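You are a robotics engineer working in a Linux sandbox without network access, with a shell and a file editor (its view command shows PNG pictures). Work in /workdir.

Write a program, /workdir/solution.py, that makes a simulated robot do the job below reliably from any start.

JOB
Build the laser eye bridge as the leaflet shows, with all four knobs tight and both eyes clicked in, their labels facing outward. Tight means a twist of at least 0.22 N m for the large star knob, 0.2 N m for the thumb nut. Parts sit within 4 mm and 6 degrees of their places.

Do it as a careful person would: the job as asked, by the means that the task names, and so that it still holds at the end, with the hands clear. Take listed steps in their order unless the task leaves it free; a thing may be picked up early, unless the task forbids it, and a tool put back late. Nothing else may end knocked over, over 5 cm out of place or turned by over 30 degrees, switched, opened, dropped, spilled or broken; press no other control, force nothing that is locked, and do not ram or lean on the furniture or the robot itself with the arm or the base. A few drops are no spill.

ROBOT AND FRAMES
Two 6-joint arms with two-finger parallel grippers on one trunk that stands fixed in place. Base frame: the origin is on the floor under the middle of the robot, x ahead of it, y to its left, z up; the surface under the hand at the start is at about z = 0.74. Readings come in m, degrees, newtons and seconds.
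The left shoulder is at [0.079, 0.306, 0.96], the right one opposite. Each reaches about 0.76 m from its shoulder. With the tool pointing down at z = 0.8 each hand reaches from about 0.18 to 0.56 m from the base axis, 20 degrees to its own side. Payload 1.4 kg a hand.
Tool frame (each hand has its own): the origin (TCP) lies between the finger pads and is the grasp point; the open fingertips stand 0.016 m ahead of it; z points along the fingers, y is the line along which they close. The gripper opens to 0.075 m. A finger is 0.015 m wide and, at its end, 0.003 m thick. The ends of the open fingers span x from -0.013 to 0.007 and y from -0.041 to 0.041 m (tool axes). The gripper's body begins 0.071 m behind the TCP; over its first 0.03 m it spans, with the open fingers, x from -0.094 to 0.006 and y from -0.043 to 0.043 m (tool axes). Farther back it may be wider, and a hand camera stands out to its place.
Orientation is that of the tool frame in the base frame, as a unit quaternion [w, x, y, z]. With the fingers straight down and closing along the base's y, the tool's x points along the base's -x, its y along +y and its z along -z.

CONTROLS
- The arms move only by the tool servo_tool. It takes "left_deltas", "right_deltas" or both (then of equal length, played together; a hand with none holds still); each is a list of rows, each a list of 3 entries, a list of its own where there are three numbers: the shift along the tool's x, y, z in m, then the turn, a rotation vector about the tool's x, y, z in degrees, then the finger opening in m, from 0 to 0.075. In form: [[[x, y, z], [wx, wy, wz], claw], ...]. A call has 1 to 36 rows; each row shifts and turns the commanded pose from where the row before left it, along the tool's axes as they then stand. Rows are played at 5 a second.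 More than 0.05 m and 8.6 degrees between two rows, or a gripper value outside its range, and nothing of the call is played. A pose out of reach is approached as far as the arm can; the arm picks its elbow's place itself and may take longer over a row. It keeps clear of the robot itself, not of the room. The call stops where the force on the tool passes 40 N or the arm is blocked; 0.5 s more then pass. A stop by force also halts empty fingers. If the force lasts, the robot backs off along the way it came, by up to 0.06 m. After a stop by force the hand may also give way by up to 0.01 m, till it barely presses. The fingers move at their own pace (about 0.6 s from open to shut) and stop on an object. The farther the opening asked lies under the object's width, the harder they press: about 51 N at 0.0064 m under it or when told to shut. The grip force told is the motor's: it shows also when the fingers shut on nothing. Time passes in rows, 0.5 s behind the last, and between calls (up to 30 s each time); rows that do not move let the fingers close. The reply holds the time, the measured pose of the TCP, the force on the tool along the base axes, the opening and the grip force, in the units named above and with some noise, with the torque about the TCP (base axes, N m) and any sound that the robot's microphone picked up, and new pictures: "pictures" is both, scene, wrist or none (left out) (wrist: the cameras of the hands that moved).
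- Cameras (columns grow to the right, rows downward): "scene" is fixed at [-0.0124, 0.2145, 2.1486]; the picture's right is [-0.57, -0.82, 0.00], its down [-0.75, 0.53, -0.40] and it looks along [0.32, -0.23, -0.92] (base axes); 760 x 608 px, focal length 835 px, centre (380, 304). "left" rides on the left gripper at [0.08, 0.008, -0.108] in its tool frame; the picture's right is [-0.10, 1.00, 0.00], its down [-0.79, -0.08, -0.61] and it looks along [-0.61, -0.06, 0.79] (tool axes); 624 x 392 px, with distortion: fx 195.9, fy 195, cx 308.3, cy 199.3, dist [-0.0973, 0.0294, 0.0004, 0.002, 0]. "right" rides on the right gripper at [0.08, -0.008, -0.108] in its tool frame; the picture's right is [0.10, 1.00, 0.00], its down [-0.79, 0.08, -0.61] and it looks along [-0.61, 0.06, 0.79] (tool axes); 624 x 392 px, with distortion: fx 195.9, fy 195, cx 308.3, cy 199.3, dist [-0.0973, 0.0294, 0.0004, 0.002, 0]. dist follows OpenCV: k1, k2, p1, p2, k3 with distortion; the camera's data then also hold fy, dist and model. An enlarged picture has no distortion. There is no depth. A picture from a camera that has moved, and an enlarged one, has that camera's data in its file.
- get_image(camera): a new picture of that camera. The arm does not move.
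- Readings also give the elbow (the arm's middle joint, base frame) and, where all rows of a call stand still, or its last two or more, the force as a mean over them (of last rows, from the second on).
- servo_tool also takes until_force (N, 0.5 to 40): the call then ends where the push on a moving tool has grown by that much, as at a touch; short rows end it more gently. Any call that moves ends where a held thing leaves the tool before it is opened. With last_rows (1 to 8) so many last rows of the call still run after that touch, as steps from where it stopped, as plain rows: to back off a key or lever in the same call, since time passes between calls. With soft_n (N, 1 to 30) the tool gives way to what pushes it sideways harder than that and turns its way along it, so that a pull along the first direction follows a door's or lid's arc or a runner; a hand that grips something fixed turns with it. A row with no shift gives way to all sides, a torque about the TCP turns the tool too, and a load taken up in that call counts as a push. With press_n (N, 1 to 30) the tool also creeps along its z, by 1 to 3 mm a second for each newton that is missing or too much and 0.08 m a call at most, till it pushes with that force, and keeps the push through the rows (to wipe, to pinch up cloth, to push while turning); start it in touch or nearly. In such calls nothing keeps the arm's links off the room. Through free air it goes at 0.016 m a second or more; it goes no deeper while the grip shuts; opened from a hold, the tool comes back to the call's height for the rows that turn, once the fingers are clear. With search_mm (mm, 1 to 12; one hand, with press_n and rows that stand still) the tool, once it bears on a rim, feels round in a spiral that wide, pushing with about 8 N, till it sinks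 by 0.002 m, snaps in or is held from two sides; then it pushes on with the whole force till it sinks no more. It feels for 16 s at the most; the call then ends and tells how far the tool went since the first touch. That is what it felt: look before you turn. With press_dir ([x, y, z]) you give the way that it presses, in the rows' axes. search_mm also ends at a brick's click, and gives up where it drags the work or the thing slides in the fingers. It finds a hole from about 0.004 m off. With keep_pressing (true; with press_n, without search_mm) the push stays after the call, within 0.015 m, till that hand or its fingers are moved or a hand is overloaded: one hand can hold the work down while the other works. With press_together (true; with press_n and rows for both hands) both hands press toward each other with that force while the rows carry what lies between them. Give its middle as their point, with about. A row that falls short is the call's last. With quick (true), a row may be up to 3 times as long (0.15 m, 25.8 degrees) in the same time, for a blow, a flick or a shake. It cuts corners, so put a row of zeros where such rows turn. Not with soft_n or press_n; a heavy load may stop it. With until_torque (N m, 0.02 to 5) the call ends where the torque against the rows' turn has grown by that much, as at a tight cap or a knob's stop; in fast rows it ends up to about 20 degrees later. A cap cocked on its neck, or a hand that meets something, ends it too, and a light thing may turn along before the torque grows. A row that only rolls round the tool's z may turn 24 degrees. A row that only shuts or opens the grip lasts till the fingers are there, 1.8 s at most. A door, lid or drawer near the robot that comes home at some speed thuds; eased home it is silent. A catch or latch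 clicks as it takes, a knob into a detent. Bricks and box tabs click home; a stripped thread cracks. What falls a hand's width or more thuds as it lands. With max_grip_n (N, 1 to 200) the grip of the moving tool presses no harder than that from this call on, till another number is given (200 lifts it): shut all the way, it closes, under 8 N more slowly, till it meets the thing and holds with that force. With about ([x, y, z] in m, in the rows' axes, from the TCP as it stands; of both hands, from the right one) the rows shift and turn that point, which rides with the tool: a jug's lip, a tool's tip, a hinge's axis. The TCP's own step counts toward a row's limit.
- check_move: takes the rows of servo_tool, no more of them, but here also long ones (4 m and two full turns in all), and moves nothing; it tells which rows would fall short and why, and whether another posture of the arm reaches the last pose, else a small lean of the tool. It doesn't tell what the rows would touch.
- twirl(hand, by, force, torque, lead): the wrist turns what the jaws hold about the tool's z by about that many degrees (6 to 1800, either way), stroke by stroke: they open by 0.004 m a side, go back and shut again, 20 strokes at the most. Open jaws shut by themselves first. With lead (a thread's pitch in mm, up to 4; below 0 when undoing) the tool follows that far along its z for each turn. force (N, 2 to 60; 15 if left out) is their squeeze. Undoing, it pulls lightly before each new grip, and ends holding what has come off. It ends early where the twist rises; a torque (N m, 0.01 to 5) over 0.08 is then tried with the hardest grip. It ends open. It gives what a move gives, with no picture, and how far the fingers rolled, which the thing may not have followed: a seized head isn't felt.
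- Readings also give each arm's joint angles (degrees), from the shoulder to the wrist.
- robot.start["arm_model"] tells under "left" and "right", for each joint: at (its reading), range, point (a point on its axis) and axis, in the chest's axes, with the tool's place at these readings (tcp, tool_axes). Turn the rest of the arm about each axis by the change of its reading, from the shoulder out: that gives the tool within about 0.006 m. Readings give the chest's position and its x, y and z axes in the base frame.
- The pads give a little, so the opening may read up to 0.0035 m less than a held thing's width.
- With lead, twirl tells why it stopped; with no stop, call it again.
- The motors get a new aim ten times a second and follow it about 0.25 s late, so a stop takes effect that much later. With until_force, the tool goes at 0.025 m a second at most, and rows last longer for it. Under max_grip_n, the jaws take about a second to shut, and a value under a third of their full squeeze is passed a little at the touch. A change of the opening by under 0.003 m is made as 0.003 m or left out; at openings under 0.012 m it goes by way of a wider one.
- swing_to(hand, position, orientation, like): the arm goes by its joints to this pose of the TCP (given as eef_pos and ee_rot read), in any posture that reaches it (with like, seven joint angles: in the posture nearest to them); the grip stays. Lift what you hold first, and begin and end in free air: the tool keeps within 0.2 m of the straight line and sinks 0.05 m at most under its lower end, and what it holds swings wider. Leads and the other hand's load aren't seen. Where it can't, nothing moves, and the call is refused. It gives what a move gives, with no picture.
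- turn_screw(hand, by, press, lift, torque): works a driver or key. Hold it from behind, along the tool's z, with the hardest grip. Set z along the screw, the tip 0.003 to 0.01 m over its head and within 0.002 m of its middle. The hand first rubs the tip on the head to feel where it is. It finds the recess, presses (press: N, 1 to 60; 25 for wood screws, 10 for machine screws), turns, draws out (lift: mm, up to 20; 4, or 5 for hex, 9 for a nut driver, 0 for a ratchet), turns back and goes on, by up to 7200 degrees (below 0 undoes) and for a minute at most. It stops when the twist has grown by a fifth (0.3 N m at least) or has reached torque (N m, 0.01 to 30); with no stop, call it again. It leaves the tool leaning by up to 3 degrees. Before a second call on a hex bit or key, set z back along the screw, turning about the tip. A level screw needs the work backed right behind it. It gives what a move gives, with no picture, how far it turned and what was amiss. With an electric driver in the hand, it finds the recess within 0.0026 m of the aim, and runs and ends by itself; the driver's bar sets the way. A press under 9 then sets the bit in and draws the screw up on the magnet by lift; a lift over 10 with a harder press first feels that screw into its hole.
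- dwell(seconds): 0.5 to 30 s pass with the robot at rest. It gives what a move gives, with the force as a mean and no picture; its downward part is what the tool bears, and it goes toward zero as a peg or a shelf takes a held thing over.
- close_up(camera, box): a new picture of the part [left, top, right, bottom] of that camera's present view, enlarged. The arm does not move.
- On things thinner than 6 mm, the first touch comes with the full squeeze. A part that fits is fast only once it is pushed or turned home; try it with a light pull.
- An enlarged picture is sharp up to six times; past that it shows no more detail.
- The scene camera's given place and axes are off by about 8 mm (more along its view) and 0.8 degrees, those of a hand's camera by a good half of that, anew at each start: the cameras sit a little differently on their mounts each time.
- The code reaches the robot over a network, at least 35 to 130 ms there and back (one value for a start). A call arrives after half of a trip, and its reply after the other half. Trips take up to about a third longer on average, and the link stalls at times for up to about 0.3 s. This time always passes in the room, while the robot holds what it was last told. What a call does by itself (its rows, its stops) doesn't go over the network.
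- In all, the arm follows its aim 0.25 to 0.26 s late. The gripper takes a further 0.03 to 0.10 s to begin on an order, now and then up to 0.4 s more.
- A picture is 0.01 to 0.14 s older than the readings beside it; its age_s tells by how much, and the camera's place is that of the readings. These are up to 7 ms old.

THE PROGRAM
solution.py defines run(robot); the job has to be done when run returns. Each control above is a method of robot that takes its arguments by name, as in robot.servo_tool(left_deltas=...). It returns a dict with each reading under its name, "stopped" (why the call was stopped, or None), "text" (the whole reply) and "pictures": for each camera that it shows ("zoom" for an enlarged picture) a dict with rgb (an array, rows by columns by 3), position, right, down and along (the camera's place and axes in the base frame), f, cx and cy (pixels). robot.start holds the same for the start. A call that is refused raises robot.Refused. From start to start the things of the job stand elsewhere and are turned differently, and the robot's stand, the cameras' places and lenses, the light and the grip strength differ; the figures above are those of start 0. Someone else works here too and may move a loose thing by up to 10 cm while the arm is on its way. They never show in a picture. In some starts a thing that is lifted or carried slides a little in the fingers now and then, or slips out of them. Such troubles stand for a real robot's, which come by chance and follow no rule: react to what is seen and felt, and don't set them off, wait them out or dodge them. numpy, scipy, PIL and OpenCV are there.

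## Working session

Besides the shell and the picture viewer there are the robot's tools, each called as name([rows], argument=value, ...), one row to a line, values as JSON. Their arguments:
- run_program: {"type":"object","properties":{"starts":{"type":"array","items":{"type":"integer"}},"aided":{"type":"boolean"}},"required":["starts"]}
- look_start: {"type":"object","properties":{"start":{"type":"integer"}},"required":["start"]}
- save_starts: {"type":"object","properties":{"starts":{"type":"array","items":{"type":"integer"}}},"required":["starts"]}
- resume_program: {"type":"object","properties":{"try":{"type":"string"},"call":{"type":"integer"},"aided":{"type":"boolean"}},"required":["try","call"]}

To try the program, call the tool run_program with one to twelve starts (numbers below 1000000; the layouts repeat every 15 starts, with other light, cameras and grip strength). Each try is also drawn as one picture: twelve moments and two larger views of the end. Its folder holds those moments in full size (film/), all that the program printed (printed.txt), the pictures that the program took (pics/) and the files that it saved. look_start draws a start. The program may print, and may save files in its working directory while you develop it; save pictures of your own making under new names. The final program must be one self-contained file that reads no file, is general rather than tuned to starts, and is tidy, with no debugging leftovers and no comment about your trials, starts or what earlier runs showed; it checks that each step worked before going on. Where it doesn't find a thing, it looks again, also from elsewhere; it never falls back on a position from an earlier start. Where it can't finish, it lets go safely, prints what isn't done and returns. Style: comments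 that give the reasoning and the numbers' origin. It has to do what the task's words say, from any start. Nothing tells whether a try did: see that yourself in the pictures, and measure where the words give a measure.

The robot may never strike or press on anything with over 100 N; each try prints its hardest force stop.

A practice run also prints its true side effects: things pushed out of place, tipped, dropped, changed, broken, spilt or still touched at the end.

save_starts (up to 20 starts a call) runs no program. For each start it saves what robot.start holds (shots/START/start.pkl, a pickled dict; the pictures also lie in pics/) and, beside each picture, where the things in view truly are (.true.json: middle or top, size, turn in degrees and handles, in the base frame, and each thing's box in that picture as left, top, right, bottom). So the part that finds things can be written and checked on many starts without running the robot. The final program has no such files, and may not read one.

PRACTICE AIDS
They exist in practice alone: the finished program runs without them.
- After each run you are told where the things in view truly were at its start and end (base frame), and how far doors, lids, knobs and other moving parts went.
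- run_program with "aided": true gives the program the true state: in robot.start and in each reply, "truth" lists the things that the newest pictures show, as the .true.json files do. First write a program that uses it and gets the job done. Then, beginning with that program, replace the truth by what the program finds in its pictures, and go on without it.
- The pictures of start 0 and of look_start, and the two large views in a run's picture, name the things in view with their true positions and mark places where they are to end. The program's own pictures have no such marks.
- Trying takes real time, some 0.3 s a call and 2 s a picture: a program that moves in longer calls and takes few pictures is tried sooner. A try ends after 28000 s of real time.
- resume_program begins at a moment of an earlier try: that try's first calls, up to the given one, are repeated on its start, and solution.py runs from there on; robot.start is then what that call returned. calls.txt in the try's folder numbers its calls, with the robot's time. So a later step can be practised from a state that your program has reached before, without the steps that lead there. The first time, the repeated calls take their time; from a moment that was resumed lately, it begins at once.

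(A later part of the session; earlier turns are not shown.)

```bash
cd /workdir && cat src/00*.py src/10*.py src/30*.py
```

```text
"""Builds the laser eye bridge that the leaflet shows.

The arms are soft and read their own pose a few degrees wrong, while the parts fit within a
millimetre. So the program works by sight:

1. Each hand looks at its own fingers and at the screwed-down base from several sides. That gives
   the errors of its joints and of its camera's mount.
2. The loose parts are found by colour and measured by laying their outlines on enlarged pictures.
3. For each step of the leaflet a planner picks arm and grasp. Where no single grasp reaches from the
   part to its place, the part is set down on the way and taken anew.
4. Above its place the held part and the place are measured in the same picture, lined up, and
   joined. Each step is checked before the next begins.

Lengths are in metres and angles in radians, except where a table says millimetres or degrees.
"""
import itertools
from collections import namedtuple

import cv2
import numpy as np
from scipy.optimize import least_squares
from scipy.spatial import ConvexHull
from scipy.spatial.transform import Rotation

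MM = 1e-3
DEG = np.pi / 180
TABLE = 0.74                    # the table's top, from the task
UP = np.array([0., 0., 1.])


class Mishap(Exception):
    """Something did not go as planned; the step can be tried again."""


class GiveUp(Exception):
    """The job cannot be finished."""


# ----------------------------------------------------------------------------------------------
# Poses: 4 x 4 matrices, or stacks of them
# ----------------------------------------------------------------------------------------------

def turn(axis, angle):
    """Pose that turns by `angle` about coordinate axis 0, 1 or 2."""
    i, j = (axis + 1) % 3, (axis + 2) % 3
    T = np.zeros(np.shape(angle) + (4, 4))
    T[..., axis, axis] = T[..., 3, 3] = 1
    T[..., i, i] = T[..., j, j] = np.cos(angle)
    T[..., j, i] = np.sin(angle)
    T[..., i, j] = -T[..., j, i]
    return T


def frame(R=np.eye(3), p=(0., 0., 0.)):
    T = np.zeros(np.broadcast_shapes(np.shape(R)[:-2], np.shape(p)[:-1]) + (4, 4))
    T[..., :3, :3], T[..., :3, 3], T[..., 3, 3] = R, p, 1
    return T


def shift(x=0., y=0., z=0.):
    return frame(p=np.stack(np.broadcast_arrays(x, y, z), -1))


def inverse(T):
    R = np.swapaxes(T[..., :3, :3], -1, -2)
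    return frame(R, -(R @ T[..., :3, 3:])[..., 0])


def pose_of(x):
    """Pose from a shift and a rotation vector."""
    return frame(Rotation.from_rotvec(x[..., 3:]).as_matrix(), x[..., :3])


def vector_of(T):
    return np.concatenate([T[..., :3, 3], Rotation.from_matrix(T[..., :3, :3]).as_rotvec()], -1)


def place(T, points):
    return np.asarray(points) @ T[:3, :3].T + T[:3, 3]


def about(point, T):
    """The motion T, carried out about `point` instead of the origin."""
    return frame(p=point) @ T @ frame(p=-np.asarray(point))


def unit(v):
    v = np.asarray(v, float)
    return v / (np.linalg.norm(v, axis=-1, keepdims=True) + 1e-12)


def length(v):
    return np.linalg.norm(v, axis=-1)


def spread(mm, degrees):
    """Six standard deviations of a pose, from one or three numbers each."""
    return np.r_[np.broadcast_to(mm, 3) * MM, np.broadcast_to(degrees, 3) * DEG]


def pointing(azimuth, tilt):
    """Tool with level jaws, its fingers leaning from straight down toward `azimuth`."""
    return turn(2, azimuth) @ turn(1, np.pi - tilt)


# ----------------------------------------------------------------------------------------------
# The arm's chain. Lengths and joint ranges are those of robot.start["arm_model"].
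# ----------------------------------------------------------------------------------------------

SHOULDER_OUT, UPPER_ARM, FOREARM, ELBOW_OUT, WRIST = 0.02, 0.264, 0.245, 0.06, 0.074
WRIST_TO_TCP = np.array([0.044, 0., 0.1663])
ELBOW_STRAIGHT = np.arctan2(ELBOW_OUT, FOREARM)
# Some degrees inside the true ranges, since the command has to lead the joint against friction.
# The elbow stays bent by 12 degrees, which costs 3 mm of reach and keeps it off its singularity;
# folded tighter than 138 degrees it can bring the hand against the shoulder.
JOINT_LOW = np.array([-110, -60, 12 + ELBOW_STRAIGHT / DEG, -84, -84, -114]) * DEG
JOINT_HIGH = np.array([110, 114, 138, 84, 84, 114]) * DEG


def chain(q):
    """Elbow, forearm's end, wrist frame and tool frame, seen from the shoulder."""
    a, b, c = q[..., 1], q[..., 1] + q[..., 2], q[..., 1] + q[..., 2] + q[..., 3]
    out = np.stack([np.cos(q[..., 0]), np.sin(q[..., 0]), 0 * a], -1)

    def step(r, z):
        return out * r[..., None] + UP * z[..., None]

    elbow = step(SHOULDER_OUT + UPPER_ARM * np.sin(a), UPPER_ARM * np.cos(a))
    end = elbow + step(FOREARM * np.sin(b) - ELBOW_OUT * np.cos(b), FOREARM * np.cos(b) + ELBOW_OUT * np.sin(b))
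    wrist = frame(p=end + step(WRIST * np.sin(c), WRIST * np.cos(c))) @ turn(2, q[..., 0]) @ turn(1, c)
    return elbow, end, wrist, wrist @ turn(0, q[..., 4]) @ turn(2, q[..., 5]) @ frame(p=WRIST_TO_TCP)


def joints_for(T):
    """Inverse of `chain`, elbow up. Out of reach, the elbow comes out straight."""
    R = T[..., :3, :3]
    w = T[..., :3, 3] - R @ WRIST_TO_TCP
    heading = np.arctan2(w[..., 1], w[..., 0])
    M = turn(2, -heading)[..., :3, :3] @ R
    pitch = np.arctan2(M[..., 0, 2], M[..., 2, 2]) % (2 * np.pi)
    r = np.hypot(w[..., 0], w[..., 1]) - SHOULDER_OUT - WRIST * np.sin(pitch)
    z = w[..., 2] - WRIST * np.cos(pitch)
    a, b = UPPER_ARM, np.hypot(FOREARM, ELBOW_OUT)
    bend = np.arccos(np.clip((r * r + z * z - a * a - b * b) / (2 * a * b), -1, 1))
    lift = np.arctan2(r, z) - np.arctan2(b * np.sin(bend), a + b * np.cos(bend))
    elbow = bend + ELBOW_STRAIGHT
    return np.stack([heading, lift, elbow, pitch - lift - elbow, -np.arcsin(np.clip(M[..., 1, 2], -1, 1)),
                     np.arctan2(M[..., 1, 0], M[..., 1, 1])], -1)


def room(q):
    """How far the tightest joint is from its limit; negative beyond it."""
    return np.minimum(q - JOINT_LOW, JOINT_HIGH - q).min(-1)


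def gravity_load(q):
    """Rough share of the arm's weight that bends each joint, about 1 at full stretch."""
    a, b, c = q[..., 1], q[..., 1] + q[..., 2], q[..., 1] + q[..., 2] + q[..., 3]
    hand = np.sin(c) * np.cos(q[..., 4])
    elbow = 0.12 * hand + 0.5 * np.sin(b - ELBOW_STRAIGHT)
    return np.stack([0 * a, elbow + 0.8 * np.sin(a), elbow, hand, np.sin(q[..., 4]) * np.cos(c), 0 * a], -1)


def jacobian(pose, q):
    """Change of the shift and the turn of pose(q), in the outer axes, with each joint."""
    T = pose(q + 1e-6 * np.vstack([np.zeros(6), np.eye(6)]))
    turns = Rotation.from_matrix(T[1:, :3, :3] @ T[0, :3, :3].T).as_rotvec()
    return np.hstack([T[1:, :3, 3] - T[0, :3, 3], turns]).T / 1e-6


def difference(goal, T):
    """Shift and turn, in the outer axes, that bring T to goal."""
    return np.r_[goal[:3, 3] - T[:3, 3], Rotation.from_matrix(goal[:3, :3] @ T[:3, :3].T).as_rotvec()]


# ----------------------------------------------------------------------------------------------
# The things, in millimetres, as measured on enlarged pictures. Each has its origin at the middle
# of its foot and stands as in the finished bridge: x along the bar, y away from the eyes, z up.
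# ----------------------------------------------------------------------------------------------

SOCKET_X, STUD_X, FRAME_Y, POCKET_Y = 125., 45., -22.5, -22.5
PLATE_TOP, FRAME_TOP, SOCKET_TOP = 6., 10.9, 34.
POST_FOOT, POST_BODY, POST_TOP = 28., 110., 154.
SPACER_TOP, BAR_TOP, BAR_STUD_TOP = 18., 16., 28.
TAB_BOTTOM, TAB_TOP, POCKET_TOP, POCKET_FLOOR = 54.5, 58., 22.1, 3.

# The middle of a finger's rounded end, in the tool frame. A grasp puts this point on the part.
PINCH = np.array([-1.5, 0., 7.]) * MM


def base_shape():
    shape = Shape().mark(rectangle(319.05, 93.65, PLATE_TOP - 0.6, 0, -7.53), tint=(1, -0.7, 1), weight=0.5)
    shape.solid(np.vstack([rectangle(319, 93.6, z, 0, -7.53) for z in (0, PLATE_TOP - 0.7)]))
    shape.mark(rectangle(119.8, 15.8, PLATE_TOP, 0, 18.1), tint=DARK)                   # the name plate
    for x in (-SOCKET_X, SOCKET_X):
        shape.block(32, -16, 16, PLATE_TOP, SOCKET_TOP, x).mark(rectangle(15.3, 15.3, SOCKET_TOP, x), weight=0.5)
    outer, inner = (np.array([rectangle(a, b, z, 0, FRAME_Y) for z in (PLATE_TOP, FRAME_TOP)])
                    for a, b in ((149.9, 33.8), (141.5, 25.4)))
    shape.loft(outer, crease=0, tint=DARK, solid=False)
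    walls = unit(np.cross(UP, np.roll(inner[0], -1, 0) - inner[0]))
    shape.edges(inner[0], np.roll(inner[0], -1, 0), walls, -UP, 0, DARK)
    shape.edges(inner[1], np.roll(inner[1], -1, 0), walls, UP, 0, DARK)
    for i in range(4):
        shape.solid(np.vstack([outer[:, [i - 1, i]], inner[:, [i - 1, i]]]).reshape(-1, 3))
    return shape


def leaflet_shape():
    """An A3 board that leans back by 34 degrees."""
    back, high = 297 * np.sin(34 * DEG), 297 * np.cos(34 * DEG)
    face = np.array([[-210, 0, 0], [210, 0, 0], [210, back, high], [-210, back, high]])
    foot = rectangle(420, back, 0, 0, back / 2)
    return Shape().mark(face, unit([0, -high, back]), tint=(1, 1, 1)).solid(np.vstack([face, foot]))


def post_shape():
    shape = Shape().loft([circle(19, POST_FOOT), circle(19, POST_BODY - 1), circle(17, POST_BODY)], crease=0.3)
    shape.loft([circle(7.3, POST_BODY), circle(7.3, POST_TOP - 1), circle(6, POST_TOP)], 0.3, [0], weight=0.7)
    return shape.block(12, -6, 6, 0, POST_FOOT, skip=[1])


def bar_shape():
    shape = Shape().block(289.9, -8.93, 8.93, 0, BAR_TOP)
    for side in (-1, 1):
        shape.mark(circle(9.9, BAR_TOP, side * SOCKET_X), tint=DARK)
        shape.loft([circle(7.9, z, side * STUD_X) for z in (BAR_TOP, BAR_STUD_TOP)], skip=[0], weight=0.6)
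    return shape


def knob_shape(diameter, lobes, tint):
    """A head with six lobes and rounded edges on a bright collar."""
    steps = ((2.3, 14), (0.7, 14.35), (0, 15.15), (0, 24.35), (0.7, 25.15), (2.3, 25.5))
    shape = Shape().loft([circle(diameter - less, z, lobes=lobes, n=72) for less, z in steps], 0, tint=tint)
    return shape.loft([circle(18.9, 0), circle(18.9, 14)], 0, [1], weight=0.5)


def hanger_shape():
    shape = Shape().block(29.7, -13.35, 13.35, TAB_BOTTOM, TAB_TOP).mark(circle(9.9, TAB_TOP))
    shape.block(29.7, 9.7, 13.35, 43.2, TAB_BOTTOM, skip=[1])
    shape.block(29.7, -13.35, -9.6, POCKET_TOP, TAB_BOTTOM, skip=[0, 1])
    return shape.block(47.2, -35.6, -9.4, 0, POCKET_TOP).mark(rectangle(43.2, 20.2, POCKET_TOP, 0, POCKET_Y))


def eye_shape():
    rings = [rectangle(39.9 - less, 16.9 - less, z) for less, z in ((2.8, 0), (0, 1.4), (0, 48.6), (2.8, 50))]
    return Shape().loft(rings, 0.3, tint=DARK)


def finger_shape(side):
    """Rows: z, back edge, inner and outer face (from the pad's plane), in the tool frame."""
    rows = ((-51.4, -92, .55, 24), (-37.4, -58, .55, 18.2), (-23.4, -39, .55, 12.3), (-11.4, -28, .55, 7.5),
            (0.6, -20.7, .55, 5.5), (11.6, -11.2, .55, 3.5), (14.6, -5.5, .1, 2))
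    rings = [rectangle(5.4 - x, outer - inner, z, (5.4 + x) / 2, side * (inner + outer) / 2)
             for z, x, inner, outer in rows]
    shape = Shape().loft(rings, 0, [0], False, tint=DARK)
    for i in (0, 2, 4):
        shape.solid(np.vstack(rings[i:i + 3]))
    return shape.solid(np.vstack([rectangle(108, 27, z, -48, side * 13.5) for z in (-80, -51)]))


FINGERS = {side: finger_shape(side) for side in (-1, 1)}
PALM = Shape().solid(np.vstack([rectangle(100, 90, z, -42) for z in (-105, -60)]))


def hand_shape(width):
    shape = Shape().add(PALM, np.eye(4))
    for side, finger in FINGERS.items():
        shape.add(finger, shift(y=side * width / 2))
    return shape


def hand_balls(side):
    """Balls that fill the hand: x, y, z and radius, and how far each moves with the opening.

    Those away from the fingertips are a few millimetres too large, as errors of tilt count more there.
    """
    balls = []
    for z, radius, xs in ((14, 1.5, (4.5, -0.5, -5.5)), (10, 2, (4, -3, -10)), (4, 2.6, (3.5, -6, -15.5)),
                          (-3, 3.2, (3, -9, -20)), (-11, 4.2, (2, -11, -24)), (-20, 6, (1, -15, -31)),
                          (-30, 8.5, (-1, -21, -41)), (-42, 11.5, (-3, -26, -47, -66)),
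                          (-56, 14, (-5, -32, -59, -86)), (-71, 15, (-5, -33, -61, -89))):
        balls += [(x, sign * radius, z, radius, sign / 2) for x in xs for sign in (-1, 1)]
    balls += [(x, y, -80, 17, 0) for x in (-7, -34, -61, -88) for y in (-29, 0, 29)]          # palm
    balls += [(-44, 0, z, 35, 0) for z in (-105, -135, -165, -195)] + [(-86, 0, -97, 21, 0)]  # body
    balls += [(x, side * 5, -121, 9, 0) for x in (0, 17, 34, 51, 68)]                         # camera's stalk
    balls += [(86 + x, side * 8 + y, -117 + z, 6, 0)                                          # its cube
              for x, z in ((13, 2), (-2, 13), (-13, -2), (2, -13)) for y in (-9, 9)] + [(86, side * 8, -117, 14, 0)]
    balls = np.array(balls, float)
    return balls[:, :3] * MM, balls[:, 3] * MM, balls[:, 4]


class Obstacles:
    """Boxes, each with a pose, half sizes, a radius for its upright edges and a skin all round."""

    def __init__(self, rows=()):
        self.rows = list(rows)
        self.back = inverse(np.array([row[0] for row in self.rows]).reshape(-1, 4, 4)).astype(np.float32)
        self.sizes = np.array([row[1:] for row in self.rows], np.float32).reshape(-1, 5)

    def distances(self, points, pick=slice(None)):
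        back, sizes = self.back[pick], self.sizes[pick]
        flat = points.reshape(-1, 3).astype(np.float32)
        x, y, z = (np.abs(flat @ back[:, i, :3].T + back[:, i, 3]) - sizes[:, i] for i in range(3))
        side = np.hypot(np.maximum(x + sizes[:, 3], 0), np.maximum(y + sizes[:, 3], 0)) - sizes[:, 3]
        return (np.hypot(np.maximum(side, 0), np.maximum(z, 0)) - sizes[:, 4]).reshape(points.shape[:-1] + (-1,))

    def gap(self, centres, radii):
        """Least free space round each set of balls, counted up to 3 cm."""
        middle = centres.reshape(-1, 3).mean(0)
        near = self.distances(middle) < (length(centres - middle) + radii).max() + 0.03
        if not near.any():
            return np.full(centres.shape[:-2], 0.03)
        return np.minimum((self.distances(centres, near).min(-1) - radii).min(-1), 0.03)


class Kind:
    """What is known about a sort of thing.

    boxes:  (x, y, z0, z1, size in x, size in y, round) that hold it, for keeping clear
    copies: the turns that leave it the same
    grips:  (pinch point, closing direction, width, cost); the hand may come from any side round
            that direction. Costs count against a plain, firm grasp.
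    weight: in newtons, from how far the arm sags under it
    """

    def __init__(self, name, colour, shape, boxes, copies=(np.eye(4),), grips=(), weight=0.3):
        self.name, self.colour, self.shape, self.copies = name, colour, shape, np.array(copies)
        self.weight = weight
        self.boxes = [(shift(x * MM, y * MM, (z0 + z1) / 2 * MM), a / 2 * MM, b / 2 * MM, (z1 - z0) / 2 * MM,
                       is_round * a / 2 * MM) for x, y, z0, z1, a, b, is_round in boxes]
        self.corners = np.vstack(shape.hulls)
        volumes = [a * b * c for _, a, b, c, _ in self.boxes]
        self.middle = np.average([box[0][:3, 3] for box in self.boxes], 0, volumes)
        self.radius = length(self.corners - self.middle).max()
        self.balls = self.fill()
        self.rests = [self.resting(np.eye(4), (0, 0))]
        if grips:
            self.grasps, self.widths, self.costs = self.all_grasps(grips)
            self.rests = self.all_rests()
            self.steady_rests = [T for T in self.rests if self.tipping_angle(T) > 12 * DEG]

    def obstacles(self, T, skin=0.):
        return [(T @ pose, a, b, c, radius, skin) for pose, a, b, c, radius in self.boxes]

    def fill(self):
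        """Points on the thing's hull pieces, 12 mm apart at most."""
        points = []
        for pose, a, b, c, radius in self.boxes:
            steps = [np.linspace(-h, h, 2 + int(h / 0.006)) for h in (a, b, c)]
            grid = np.array(list(itertools.product(*steps)))
            if radius:
                grid[:, :2] = unit(grid[:, :2]) * np.minimum(length(grid[:, :2]), radius)[:, None]
            points.append(place(pose, grid))
        return np.vstack(points)

    def all_grasps(self, grips):
        """Tool poses in the thing's frame, every 5 degrees round each grip, where the hand has room."""
        centres, radii, opens = hand_balls(0)
        body, found = Obstacles(self.obstacles(np.eye(4))), []
        for point, axis, width, cost in grips:
            axis = unit(axis)
            x = unit(np.cross(axis, UP if abs(axis[2]) < 0.9 else [0, 1, 0]))
            start = frame(np.c_[x, axis, np.cross(x, axis)], np.array(point) * MM)
            poses = start @ turn(1, np.arange(0, 360, 5) * DEG) @ frame(p=-PINCH)
            balls = centres + np.outer(opens * (width + 3) * MM, [0, 1, 0])
            free = body.gap(balls @ np.swapaxes(poses[:, :3, :3], 1, 2) + poses[:, None, :3, 3], radii) > 0
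            found += [(pose, width * MM, cost) for pose in poses[free]]
        return (np.array(column) for column in zip(*found))

    def all_rests(self):
        """Poses in which it can lie on the table, with its middle over the origin."""
        hull, ups = ConvexHull(self.corners), []
        for corners, plane in zip(hull.points[hull.simplices], hull.equations):
            sides = np.cross(np.roll(corners, -1, 0) - corners, self.middle - corners) @ plane[:3]
            new = all((self.copies[:, :3, :3] @ up @ -plane[:3]).max() < 0.97 for up in ups)
            if new and (sides.min() > -1e-9 or sides.max() < 1e-9):
                ups.append(-plane[:3])
        return [self.resting(frame(Rotation.align_vectors([UP], [up])[0].as_matrix()), (0, 0))
                for up in sorted(ups, key=lambda up: -up[2])]

    def tipping_angle(self, T):
        corners, middle = place(T, self.corners), place(T, self.middle)
        foot = ConvexHull(corners[corners[:, 2] < TABLE + 0.2 * MM, :2], qhull_options="QJ")
        return np.arctan2(-(foot.equations @ np.r_[middle[:2], 1]).max(), middle[2] - TABLE)

    def resting(self, T, xy):
        """On the table, turned as T and with its middle over xy."""
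        R = T[:3, :3]
        return frame(R, np.r_[np.asarray(xy)[:2] - (R @ self.middle)[:2], TABLE - (self.corners @ R[2]).min()])

    def headings(self, T, step):
        """Turns about the upright, in steps, that make T look different."""
        alike = (self.copies[:, :3, :3] @ T[2, :3] @ T[2, :3] > 0.999).sum()
        return np.arange(0, 2 * np.pi / alike - 1e-6, step)


def turns(count):
    return turn(2, np.arange(count) * 2 * np.pi / count)


def level_axis(degrees):
    return np.array([np.cos(degrees * DEG), np.sin(degrees * DEG), 0.])


def both_ways(grips):
    return [(point, sign * np.array(axis), width, cost) for point, axis, width, cost in grips for sign in (1, -1)]


def knob_kind(name, colour, diameter, lobes, flats, tint):
    return Kind(name, colour, knob_shape(diameter, lobes, tint),
                [(0, 0, 0, 14, 19, 19, True), (0, 0, 14, 26.5, flats + 1, flats + 1, True)], turns(6),
                [((0, 0, 21), Y, flats, 0), ((0, 0, 15), Y, flats, 1)])


X, Y = level_axis(0), level_axis(90)
BASE = Kind("base", "grey", base_shape(),
            [(0, -7.5, 0, PLATE_TOP, 320, 94, False), (0, FRAME_Y, 0, FRAME_TOP, 150, 34, False)]
            + [(x, 0, 0, SOCKET_TOP, 32, 32, False) for x in (-SOCKET_X, SOCKET_X)]
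            + [(x, y, 0, 11, 10, 10, True) for x in (-149, 149) for y in (-44, 29)])
# As an obstacle the leaning board is a stair of boxes.
LEAFLET = Kind("leaflet", "grey", leaflet_shape(),
               [(0, 85 + z / 3, z, z + 15, 424, 170 - z / 1.5, False) for z in range(0, 120, 15)]
               + [(0, 125, 120, 250, 424, 90, False)])
RACK_HOLES = [shift(x * MM, 0, 6 * MM) for x in (-30, 30)]
RACK = Kind("rack", "grey", Shape().block(120.5, -30.2, 30.2, 0, 31.3), [(0, 0, 0, 32, 121, 61, False)], turns(2))
# A pinch point 13 mm over the table keeps the fingertips 2 mm off it at any tilt. The strip is
# taken higher, to clear its frame.
STRIP = Kind("reflector strip", "orange", Shape().block(140, -12.05, 12.05, 0, 15, crease=0.5, tint=(1, -0.3, -0.7)),
             [(0, 0, 0, 15, 140, 24, False)], turns(2),
             [((x, 0, z), Y, 24, abs(x) / 60 + extra) for x in (-55, -35, -18, 0, 18, 35, 55)
              for z, extra in ((16, 0), (13, 0.2), (2, 0.2))]
             + both_ways([((x, y, 7.5), UP, 15, 0.3) for x in (-50, 0, 50) for y in (-4, 4)]))
POST = Kind("post", "grey", post_shape(),
            [(0, 0, 0, POST_FOOT, 12, 12, False), (0, 0, POST_FOOT, POST_BODY, 19, 19, True),
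             (0, 0, POST_BODY, POST_TOP, 8, 8, True)], turns(4),
            [((0, 0, 88), level_axis(a), 19, 0) for a in range(0, 90, 10)], 2.2)
SPACER = Kind("spacer", "blue",
              Shape().loft([circle(23, 0), circle(23, SPACER_TOP)], 0.5, tint=(-0.6, -0.4, 1))
              .mark(circle(9, SPACER_TOP), tint=DARK).mark(circle(9, 0)[::-1], -UP, tint=DARK),
              [(0, 0, 0, SPACER_TOP, 23, 23, True)],
              [*turns(36), *turns(36) @ about([0, 0, SPACER_TOP / 2 * MM], turn(0, np.pi))],
              [((0, 0, 13), Y, 23, 0)])
# The bar often lies across the arm's reach, where only its round studs can be gripped.
BAR = Kind("cross bar", "grey", bar_shape(),
           [(0, 0, 0, BAR_TOP, 290, 18, False)] + [(x, 0, BAR_TOP, BAR_STUD_TOP, 8, 8, True) for x in (-STUD_X, STUD_X)],
           turns(2),
           [((x, 0, 13), Y, 18, abs(x) / 25) for x in (-15, 0, 15)]
           + both_ways([((0, y, 8), UP, 16, 0.3) for y in (-4, 4)])
           + [((STUD_X, 0, BAR_TOP + 12), level_axis(a), 8, 1 + abs(np.sin(a * DEG))) for a in range(0, 360, 10)], 2.2)
STAR_KNOB = knob_kind("star knob", "grey", 37.4, 2.7, 34, DARK)
THUMB_NUT = knob_kind("thumb nut", "red", 26.7, 2., 24.2, (1, -1, -0.5))
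HANGER = Kind("hanger", "grey", hanger_shape(),
              [(0, POCKET_Y, 0, POCKET_TOP, 47.2, 26.2, False), (0, -11.5, POCKET_TOP, TAB_TOP, 30, 4, False),
               (0, 0, TAB_BOTTOM, TAB_TOP, 30, 27, False), (0, 11.5, 43, TAB_TOP, 30, 4, False)],
              grips=both_ways([((0, -12, 59), X, 30, 0), ((0, -6, 53), X, 30, 0.2), ((0, 0, 54), Y, 27, 0.2)]
                              + [((0, y, z), X, 47.2, 0.4) for y, z in ((POCKET_Y, 14), (-17, 11), (-28, 11))]
                              + [((x, POCKET_Y, 12), Y, 26.2, 0.6) for x in (-22, 22)]))
EYE = Kind("laser eye", "grey", eye_shape(), [(0, 0, 0, 50, 40, 17, False)],
           grips=both_ways([((0, y, z), X, 40, 0) for y in (-4.5, 4.5) for z in (7, 25, 43)]
                           + [((x, y, 25), UP, 50, 0.2) for y in (-4.5, 4.5) for x in (-13, 0, 13)]
                           + [((x, 0, z), Y, 17, 0.1) for x, z in ((0, 8), (0, 42), (-12, 25), (12, 25))]))

cat: 'src/00*.py': No such file or directory
```

```bash
cd /workdir && cat src/40*.py
```

```text
# ----------------------------------------------------------------------------------------------
# An arm: its calibration, its camera, and motion that allows for soft, sticky joints
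# ----------------------------------------------------------------------------------------------

OPEN = 0.075
# From pushing on the table and from the lag of the readings behind the command.
STIFFNESS = np.array([80., 80., 80., 10., 10., 10.])                    # N m a radian
FRICTION = np.array([0.22, 0.7, 0.45, 0.35, 0.4, 0.3]) * DEG            # how far a command leads a moving joint
# The unknowns of a calibration: name, usual values, and how much they may differ from these.
ERRORS = (("zero", np.zeros(6), np.array([1, 1, 1, 3, 3, 2]) * DEG),
          ("root", np.zeros(6), spread([10, 10, 5], [0.7, 0.8, 0.001])),
          ("mount", np.zeros(6), spread(6, 0.4)),
          ("play", np.array([0.15, 0.04, 0.01, 0.01, 0.04, 0.04]) * DEG, np.array([3, 2, 1, 1, 2, 2]) * DEG / 100),
          ("droop", np.array([0, 0.15, 0, 0.2, 0.25, 0]) * DEG, np.array([0.001, 2, 2, 2, 1.5, 0.001]) * DEG / 10))


class Calibration:
    """Where an arm and its camera truly are, given its readings."""

    def __init__(self, shoulder, camera, x):
        self.x = x
        self.zero, root, mount, self.play, self.droop = (usual + part * size for (_, usual, size), part
                                                         in zip(ERRORS, x.reshape(-1, 6)))
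        self.root = frame(p=shoulder) @ pose_of(root)
        self.mount = camera @ pose_of(mount)

    def angles(self, links):
        return links + self.zero + self.droop * gravity_load(links + self.zero)

    def tool(self, links):
        return self.root @ chain(self.angles(links))[3]

    def links(self, T):
        angles = joints_for(inverse(self.root) @ T)
        return angles - self.zero - self.droop * gravity_load(angles)


class Arm:
    """`links` are the joint readings less the gears' play; all paths are given in these."""

    def __init__(self, robot, name):
        self.robot, self.name, self.side = robot, name, 1 if name == "left" else -1
        model = robot.start["arm_model"][name]
        self.shoulder = np.array([*model["point"][0][:2], robot.start["chest position"][2] + model["point"][1][2]])
        self.q = self.from_degrees(model["at"])
        self.camera = inverse(self.read_pose(self.q)) @ given_pose(robot.start["pictures"][name])
        self.calibrate(np.zeros(6 * len(ERRORS)))
        self.centres, self.radii, self.opens = hand_balls(self.side)
        self.slack = np.zeros(6)            # where each gear stands in its play, -1 to 1
        self.way = np.zeros(6)              # where each command stands in its joint's dead band, -1 to 1
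        self.sag = np.zeros(6)              # the lead that each joint needs beyond friction and known load
        self.sent, self.aim = self.q.copy(), self.q.copy()       # the command, and the links it is to give
        self.band = FRICTION + self.true.play
        self.width = robot.start[name + "_width"]
        self.opening = min(self.width, OPEN)
        self.reply, self.lens = robot.start, View(robot.start["pictures"][name], name, np.eye(4))
        self.held, self.in_hand = None, None
        self.home = self.true.links(shift(0.24, 0.53 * self.side, 0.99) @ pointing(45 * DEG * self.side, 10 * DEG))

    def calibrate(self, x):
        self.true = Calibration(self.shoulder, self.camera, x)

    def from_degrees(self, readings):
        """The seven readings (one of them a dummy) as the angles of `chain`; the left arm is mirrored."""
        signs = np.array([-self.side, 1, 1, 1, -self.side, -self.side])
        return (np.array(readings, float)[[0, 1, 3, 4, 5, 6]] - [0, 0, 0, 0, 90, 0]) * signs * DEG

    def read_pose(self, q):
        return frame(p=self.shoulder) @ chain(q)[3]

    @property
    def links(self):
        return self.q - self.true.play * self.slack

    @property
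    def tool(self):
        return self.true.tool(self.links)

    @property
    def camera_pose(self):
        return self.tool @ self.true.mount

    def sees(self, tools, points, width):
        """For each tool pose: which points its camera shows, well inside the picture and past the fingers."""
        local = (points - tools[:, None, :3, 3]) @ tools[:, :3, :3]
        x, y, z = np.moveaxis(place(inverse(self.true.mount), local), -1, 0)
        hidden = hand_shape(width).hides(local.reshape(-1, 3), self.true.mount[:3, 3]).reshape(x.shape)
        return (np.abs(x) < 1.3 * z) & (np.abs(y) < 0.9 * z) & ~hidden

    def balls(self, links, width, load=None):
        """Centres and radii of balls that fill hand and forearm, and the points of a load in the tool frame."""
        elbow, end, wrist, tool = chain(self.true.angles(links))
        width = np.broadcast_to(width, links.shape[:-1])
        hand = self.centres + self.opens[:, None] * width[..., None, None] * Y
        if load is not None:
            hand = np.concatenate([hand, np.broadcast_to(load, hand.shape[:-2] + load.shape)], -2)
        hand = hand @ np.swapaxes(tool[..., :3, :3], -1, -2) + tool[..., None, :3, 3]
        motor = wrist[..., :3, 3] - 0.065 * wrist[..., :3, 0]
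        arm = np.stack([motor] + [end + (elbow - end) * t for t in np.linspace(0, 1, 6)], -2)
        radii = np.r_[np.full(7, 0.042), self.radii, np.zeros(0 if load is None else len(load))]
        return place(self.true.root, np.concatenate([arm, hand], -2)), radii

    def all_balls(self):
        """The whole arm as it stands."""
        centres, radii = self.balls(self.links, self.width)
        upper = np.linspace(centres[6], self.shoulder - 0.06 * UP, 8)
        return np.vstack([centres, upper]), np.r_[radii, np.full(8, 0.06)]

    # -- readings ------------------------------------------------------------------------------

    def refine(self, q, pose, T, sigma):
        """Joint readings are rounded to 0.1 degrees; a pose read with them is finer."""
        J = jacobian(pose, q) / sigma[:, None]
        return q + np.linalg.solve(J.T @ J + np.eye(6) / (0.04 * DEG) ** 2, J.T @ (difference(T, pose(q)) / sigma))

    def take(self, reply, passed=()):
        """Takes in the readings of a reply. `passed` are the readings expected on the way there."""
        self.reply, before = reply, self.q
        w, *xyz = reply[self.name + "_ee_rot"]
        T = frame(Rotation.from_quat([*xyz, w]).as_matrix(), reply[self.name + "_eef_pos"])
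        self.q = self.refine(self.from_degrees(reply[self.name + "_joint angles"]), self.read_pose, T, spread(0.1, 0.05))
        self.width = reply[self.name + "_width"]
        moved = np.where(np.abs(self.q - before) > 0.04 * DEG, self.q - before, 0)
        self.slack = np.clip(self.slack + moved / np.maximum(self.true.play, 1e-4), -1, 1)
        for q in passed:
            self.slack = np.where(np.abs(self.q - q) > 0.6 * DEG, np.sign(self.q - q), self.slack)

    def view(self, picture):
        self.q = self.refine(self.q, lambda q: self.read_pose(q) @ self.camera, given_pose(picture), spread(0.1, 0.01))
        view = View(picture, self.name, self.camera_pose)
        view.paint(view.mask, hand_shape(self.width), self.tool, 0.5 * MM)
        return view

    # -- motion --------------------------------------------------------------------------------

    def swing(self, q):
        """A move by the joints. Afterwards the commanded pose, which no reading tells, is known."""
        T = self.read_pose(q)
        x, y, z, w = Rotation.from_matrix(T[:3, :3]).as_quat()
        before = self.q
        self.take(self.robot.swing_to(hand=self.name, position=T[:3, 3].tolist(), orientation=[w, x, y, z]), [before])
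        self.sent = q.copy()
        self.take_stock()

    def take_stock(self):
        """In free air, the command's lead over the links is put down to friction as far as it can be."""
        self.aim = self.links
        lead = self.sent - self.aim - self.bearing(self.aim)
        self.way = np.clip((lead - self.sag) / self.band, -1, 1)
        self.sag = lead - self.band * self.way

    def lead_for(self, links, force, point):
        """How far the command has to lead the links for a point of the tool to exert a force."""
        return jacobian(lambda q: chain(q + self.true.zero)[3] @ frame(p=point), links)[:3].T @ force / STIFFNESS

    def bearing(self, links):
        """The lead that bears the weight of what the hand holds."""
        if not self.held:
            return np.zeros(6)
        return self.lead_for(links, self.held.kind.weight * UP, place(self.in_hand, self.held.kind.middle))

    def rows_to(self, start, end, opening, quick):
        """Rows that lead the command from one set of joint angles to another."""
        limit = 3 if quick else 1
        for count in itertools.count(1):
            poses = chain(np.linspace(start, end, count + 1))[3]
            steps = vector_of(inverse(poses[:-1]) @ poses[1:])
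            if length(steps[:, :3]).max() < 0.049 * limit and length(steps[:, 3:]).max() < 8.5 * DEG * limit:
                return [[step[:3].tolist(), (step[3:] / DEG).tolist(), float(opening)] for step in steps]

    def follow(self, path, opening=None, free=True, rest=1, **options):
        """Drives the links along a path, a row for each entry, and tells why it was stopped, if it was.

        A joint that reverses has its command carried over the dead band within a tenth of a degree.
        A path that is not `free` may touch things, so its lag tells nothing about the load.
        """
        path = np.reshape(path, (-1, 6))
        openings = np.broadcast_to(self.opening if opening is None else opening, len(path))
        before, passed = self.links, np.vstack([self.aim, path[:-1]]) + self.true.play * self.slack
        rows = []
        for links, self.opening in zip(path, openings):
            self.way = np.clip(self.way + (links - self.aim) / (0.05 * DEG), -1, 1)
            command = links + self.band * self.way + self.bearing(links) + self.sag
            rows += self.rows_to(self.sent, command, self.opening, options.get("quick"))
            self.sent, self.aim = command, links
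        rows += [[[0, 0, 0], [0, 0, 0], float(self.opening)]] * rest
        for first in range(0, len(rows), 36):
            reply = self.robot.servo_tool(**{self.name + "_deltas": rows[first:first + 36]}, **options)
            if reply["stopped"]:
                self.take(reply)
                self.sent, self.aim, self.way = self.q.copy(), self.links, np.zeros(6)      # as the robot has put it
                return reply["stopped"]
        self.take(reply, passed)
        if free:
            lag = self.aim - self.links
            if np.abs(lag).max() > 8 * DEG:
                self.swing(self.q)
                return "it fell short of its aim"
            self.sag = self.sag + 0.5 * lag * (np.abs(self.links - before) > 0.5 * DEG)
            self.take_stock()

    def paced(self, corners, pace=1.):
        """A path through joint-space corners, 35 mm or 7 degrees a row, that eases in and out."""
        fine = np.vstack([np.linspace(a, b, 8, endpoint=False) for a, b in zip(corners, corners[1:])] + [corners[-1]])
        poses = chain(fine)[3]
        steps = vector_of(inverse(poses[:-1]) @ poses[1:])
        effort = np.max([length(steps[:, :3]) / 0.035, length(steps[:, 3:]) / (7 * DEG),
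                         np.abs(np.diff(fine, axis=0)).max(1) / (7 * DEG)], 0) / pace
        clock = np.r_[0, np.cumsum(effort + 1e-9)]
        count = int(np.ceil(clock[-1] + 1.5))
        speeds = np.minimum(np.minimum(0.5 * np.arange(1, count + 1), 0.12 * 3. ** np.minimum(np.arange(count), 3)[::-1]), 1)
        marks = np.cumsum(speeds) / speeds.sum() * clock[-1]
        return np.stack([np.interp(marks, clock, joint) for joint in fine.T], 1)

    def straight(self, T, pace=0.3):
        """The path on which the tool goes straight to T."""
        start = self.true.tool(self.aim)
        way = difference(T, start)
        share = np.linspace(0, 1, 2 + int(length(way[:3]) / 0.006 + length(way[3:]) / (3 * DEG)))[:, None]
        poses = frame(p=share * way[:3]) @ about(start[:3, 3], pose_of(share * np.r_[0, 0, 0, way[3:]])) @ start
        links = self.true.links(poses[1:])
        if room(links).min() < -3.5 * DEG:
            raise Mishap("a pose is out of reach")
        return self.paced(np.vstack([self.aim, links]), pace)

    def line(self, T, pace=0.3, **options):
        stopped = self.follow(self.straight(T, pace), **options)
        if stopped:
            raise Mishap("the %s hand was stopped: %s" % (self.name, stopped))

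    def settle(self, goal, tolerance, point=np.eye(4), rounds=6):
        """Nudges `point`, a frame on the tool, till it is within `tolerance` of goal.

        The light wrist joints start and stop most finely, so the others join in only if they must.
        """
        for _ in range(rounds):
            error = difference(goal, self.tool @ point) / tolerance
            if np.abs(error).max() < 1:
                return True
            J = jacobian(lambda links: self.true.tool(links) @ point, self.links) / tolerance[:, None]
            for joints in ([3], [4], [3, 4], [3, 4, 5], [1, 3, 4, 5], [1, 2, 3, 4, 5], [0, 1, 2, 3, 4, 5]):
                step, part = np.zeros(6), J[:, joints]
                step[joints] = np.linalg.solve(part.T @ part + np.eye(len(joints)) / (3 * DEG) ** 2, part.T @ error)
                if np.abs(error - J @ step).max() < 0.65:
                    break
            step[np.abs(J * step).max(0) < 0.15] = 0
            self.aim = self.links
            if self.follow(self.aim + step * np.array([[0.5], [0.85], [1]])):
                raise Mishap("the %s hand was stopped" % self.name)
        return np.abs(difference(goal, self.tool @ point) / tolerance).max() < 1

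    def relax(self):
        """Takes the command back to where the links are, so that the hand pushes on nothing."""
        self.aim, self.way = self.links, np.zeros(6)
        self.follow(self.aim, free=False)

    def grip(self, opening, **options):
        self.opening = opening
        self.take(self.robot.servo_tool(**{self.name + "_deltas": [[[0, 0, 0], [0, 0, 0], float(opening)]] * 2}, **options))
```

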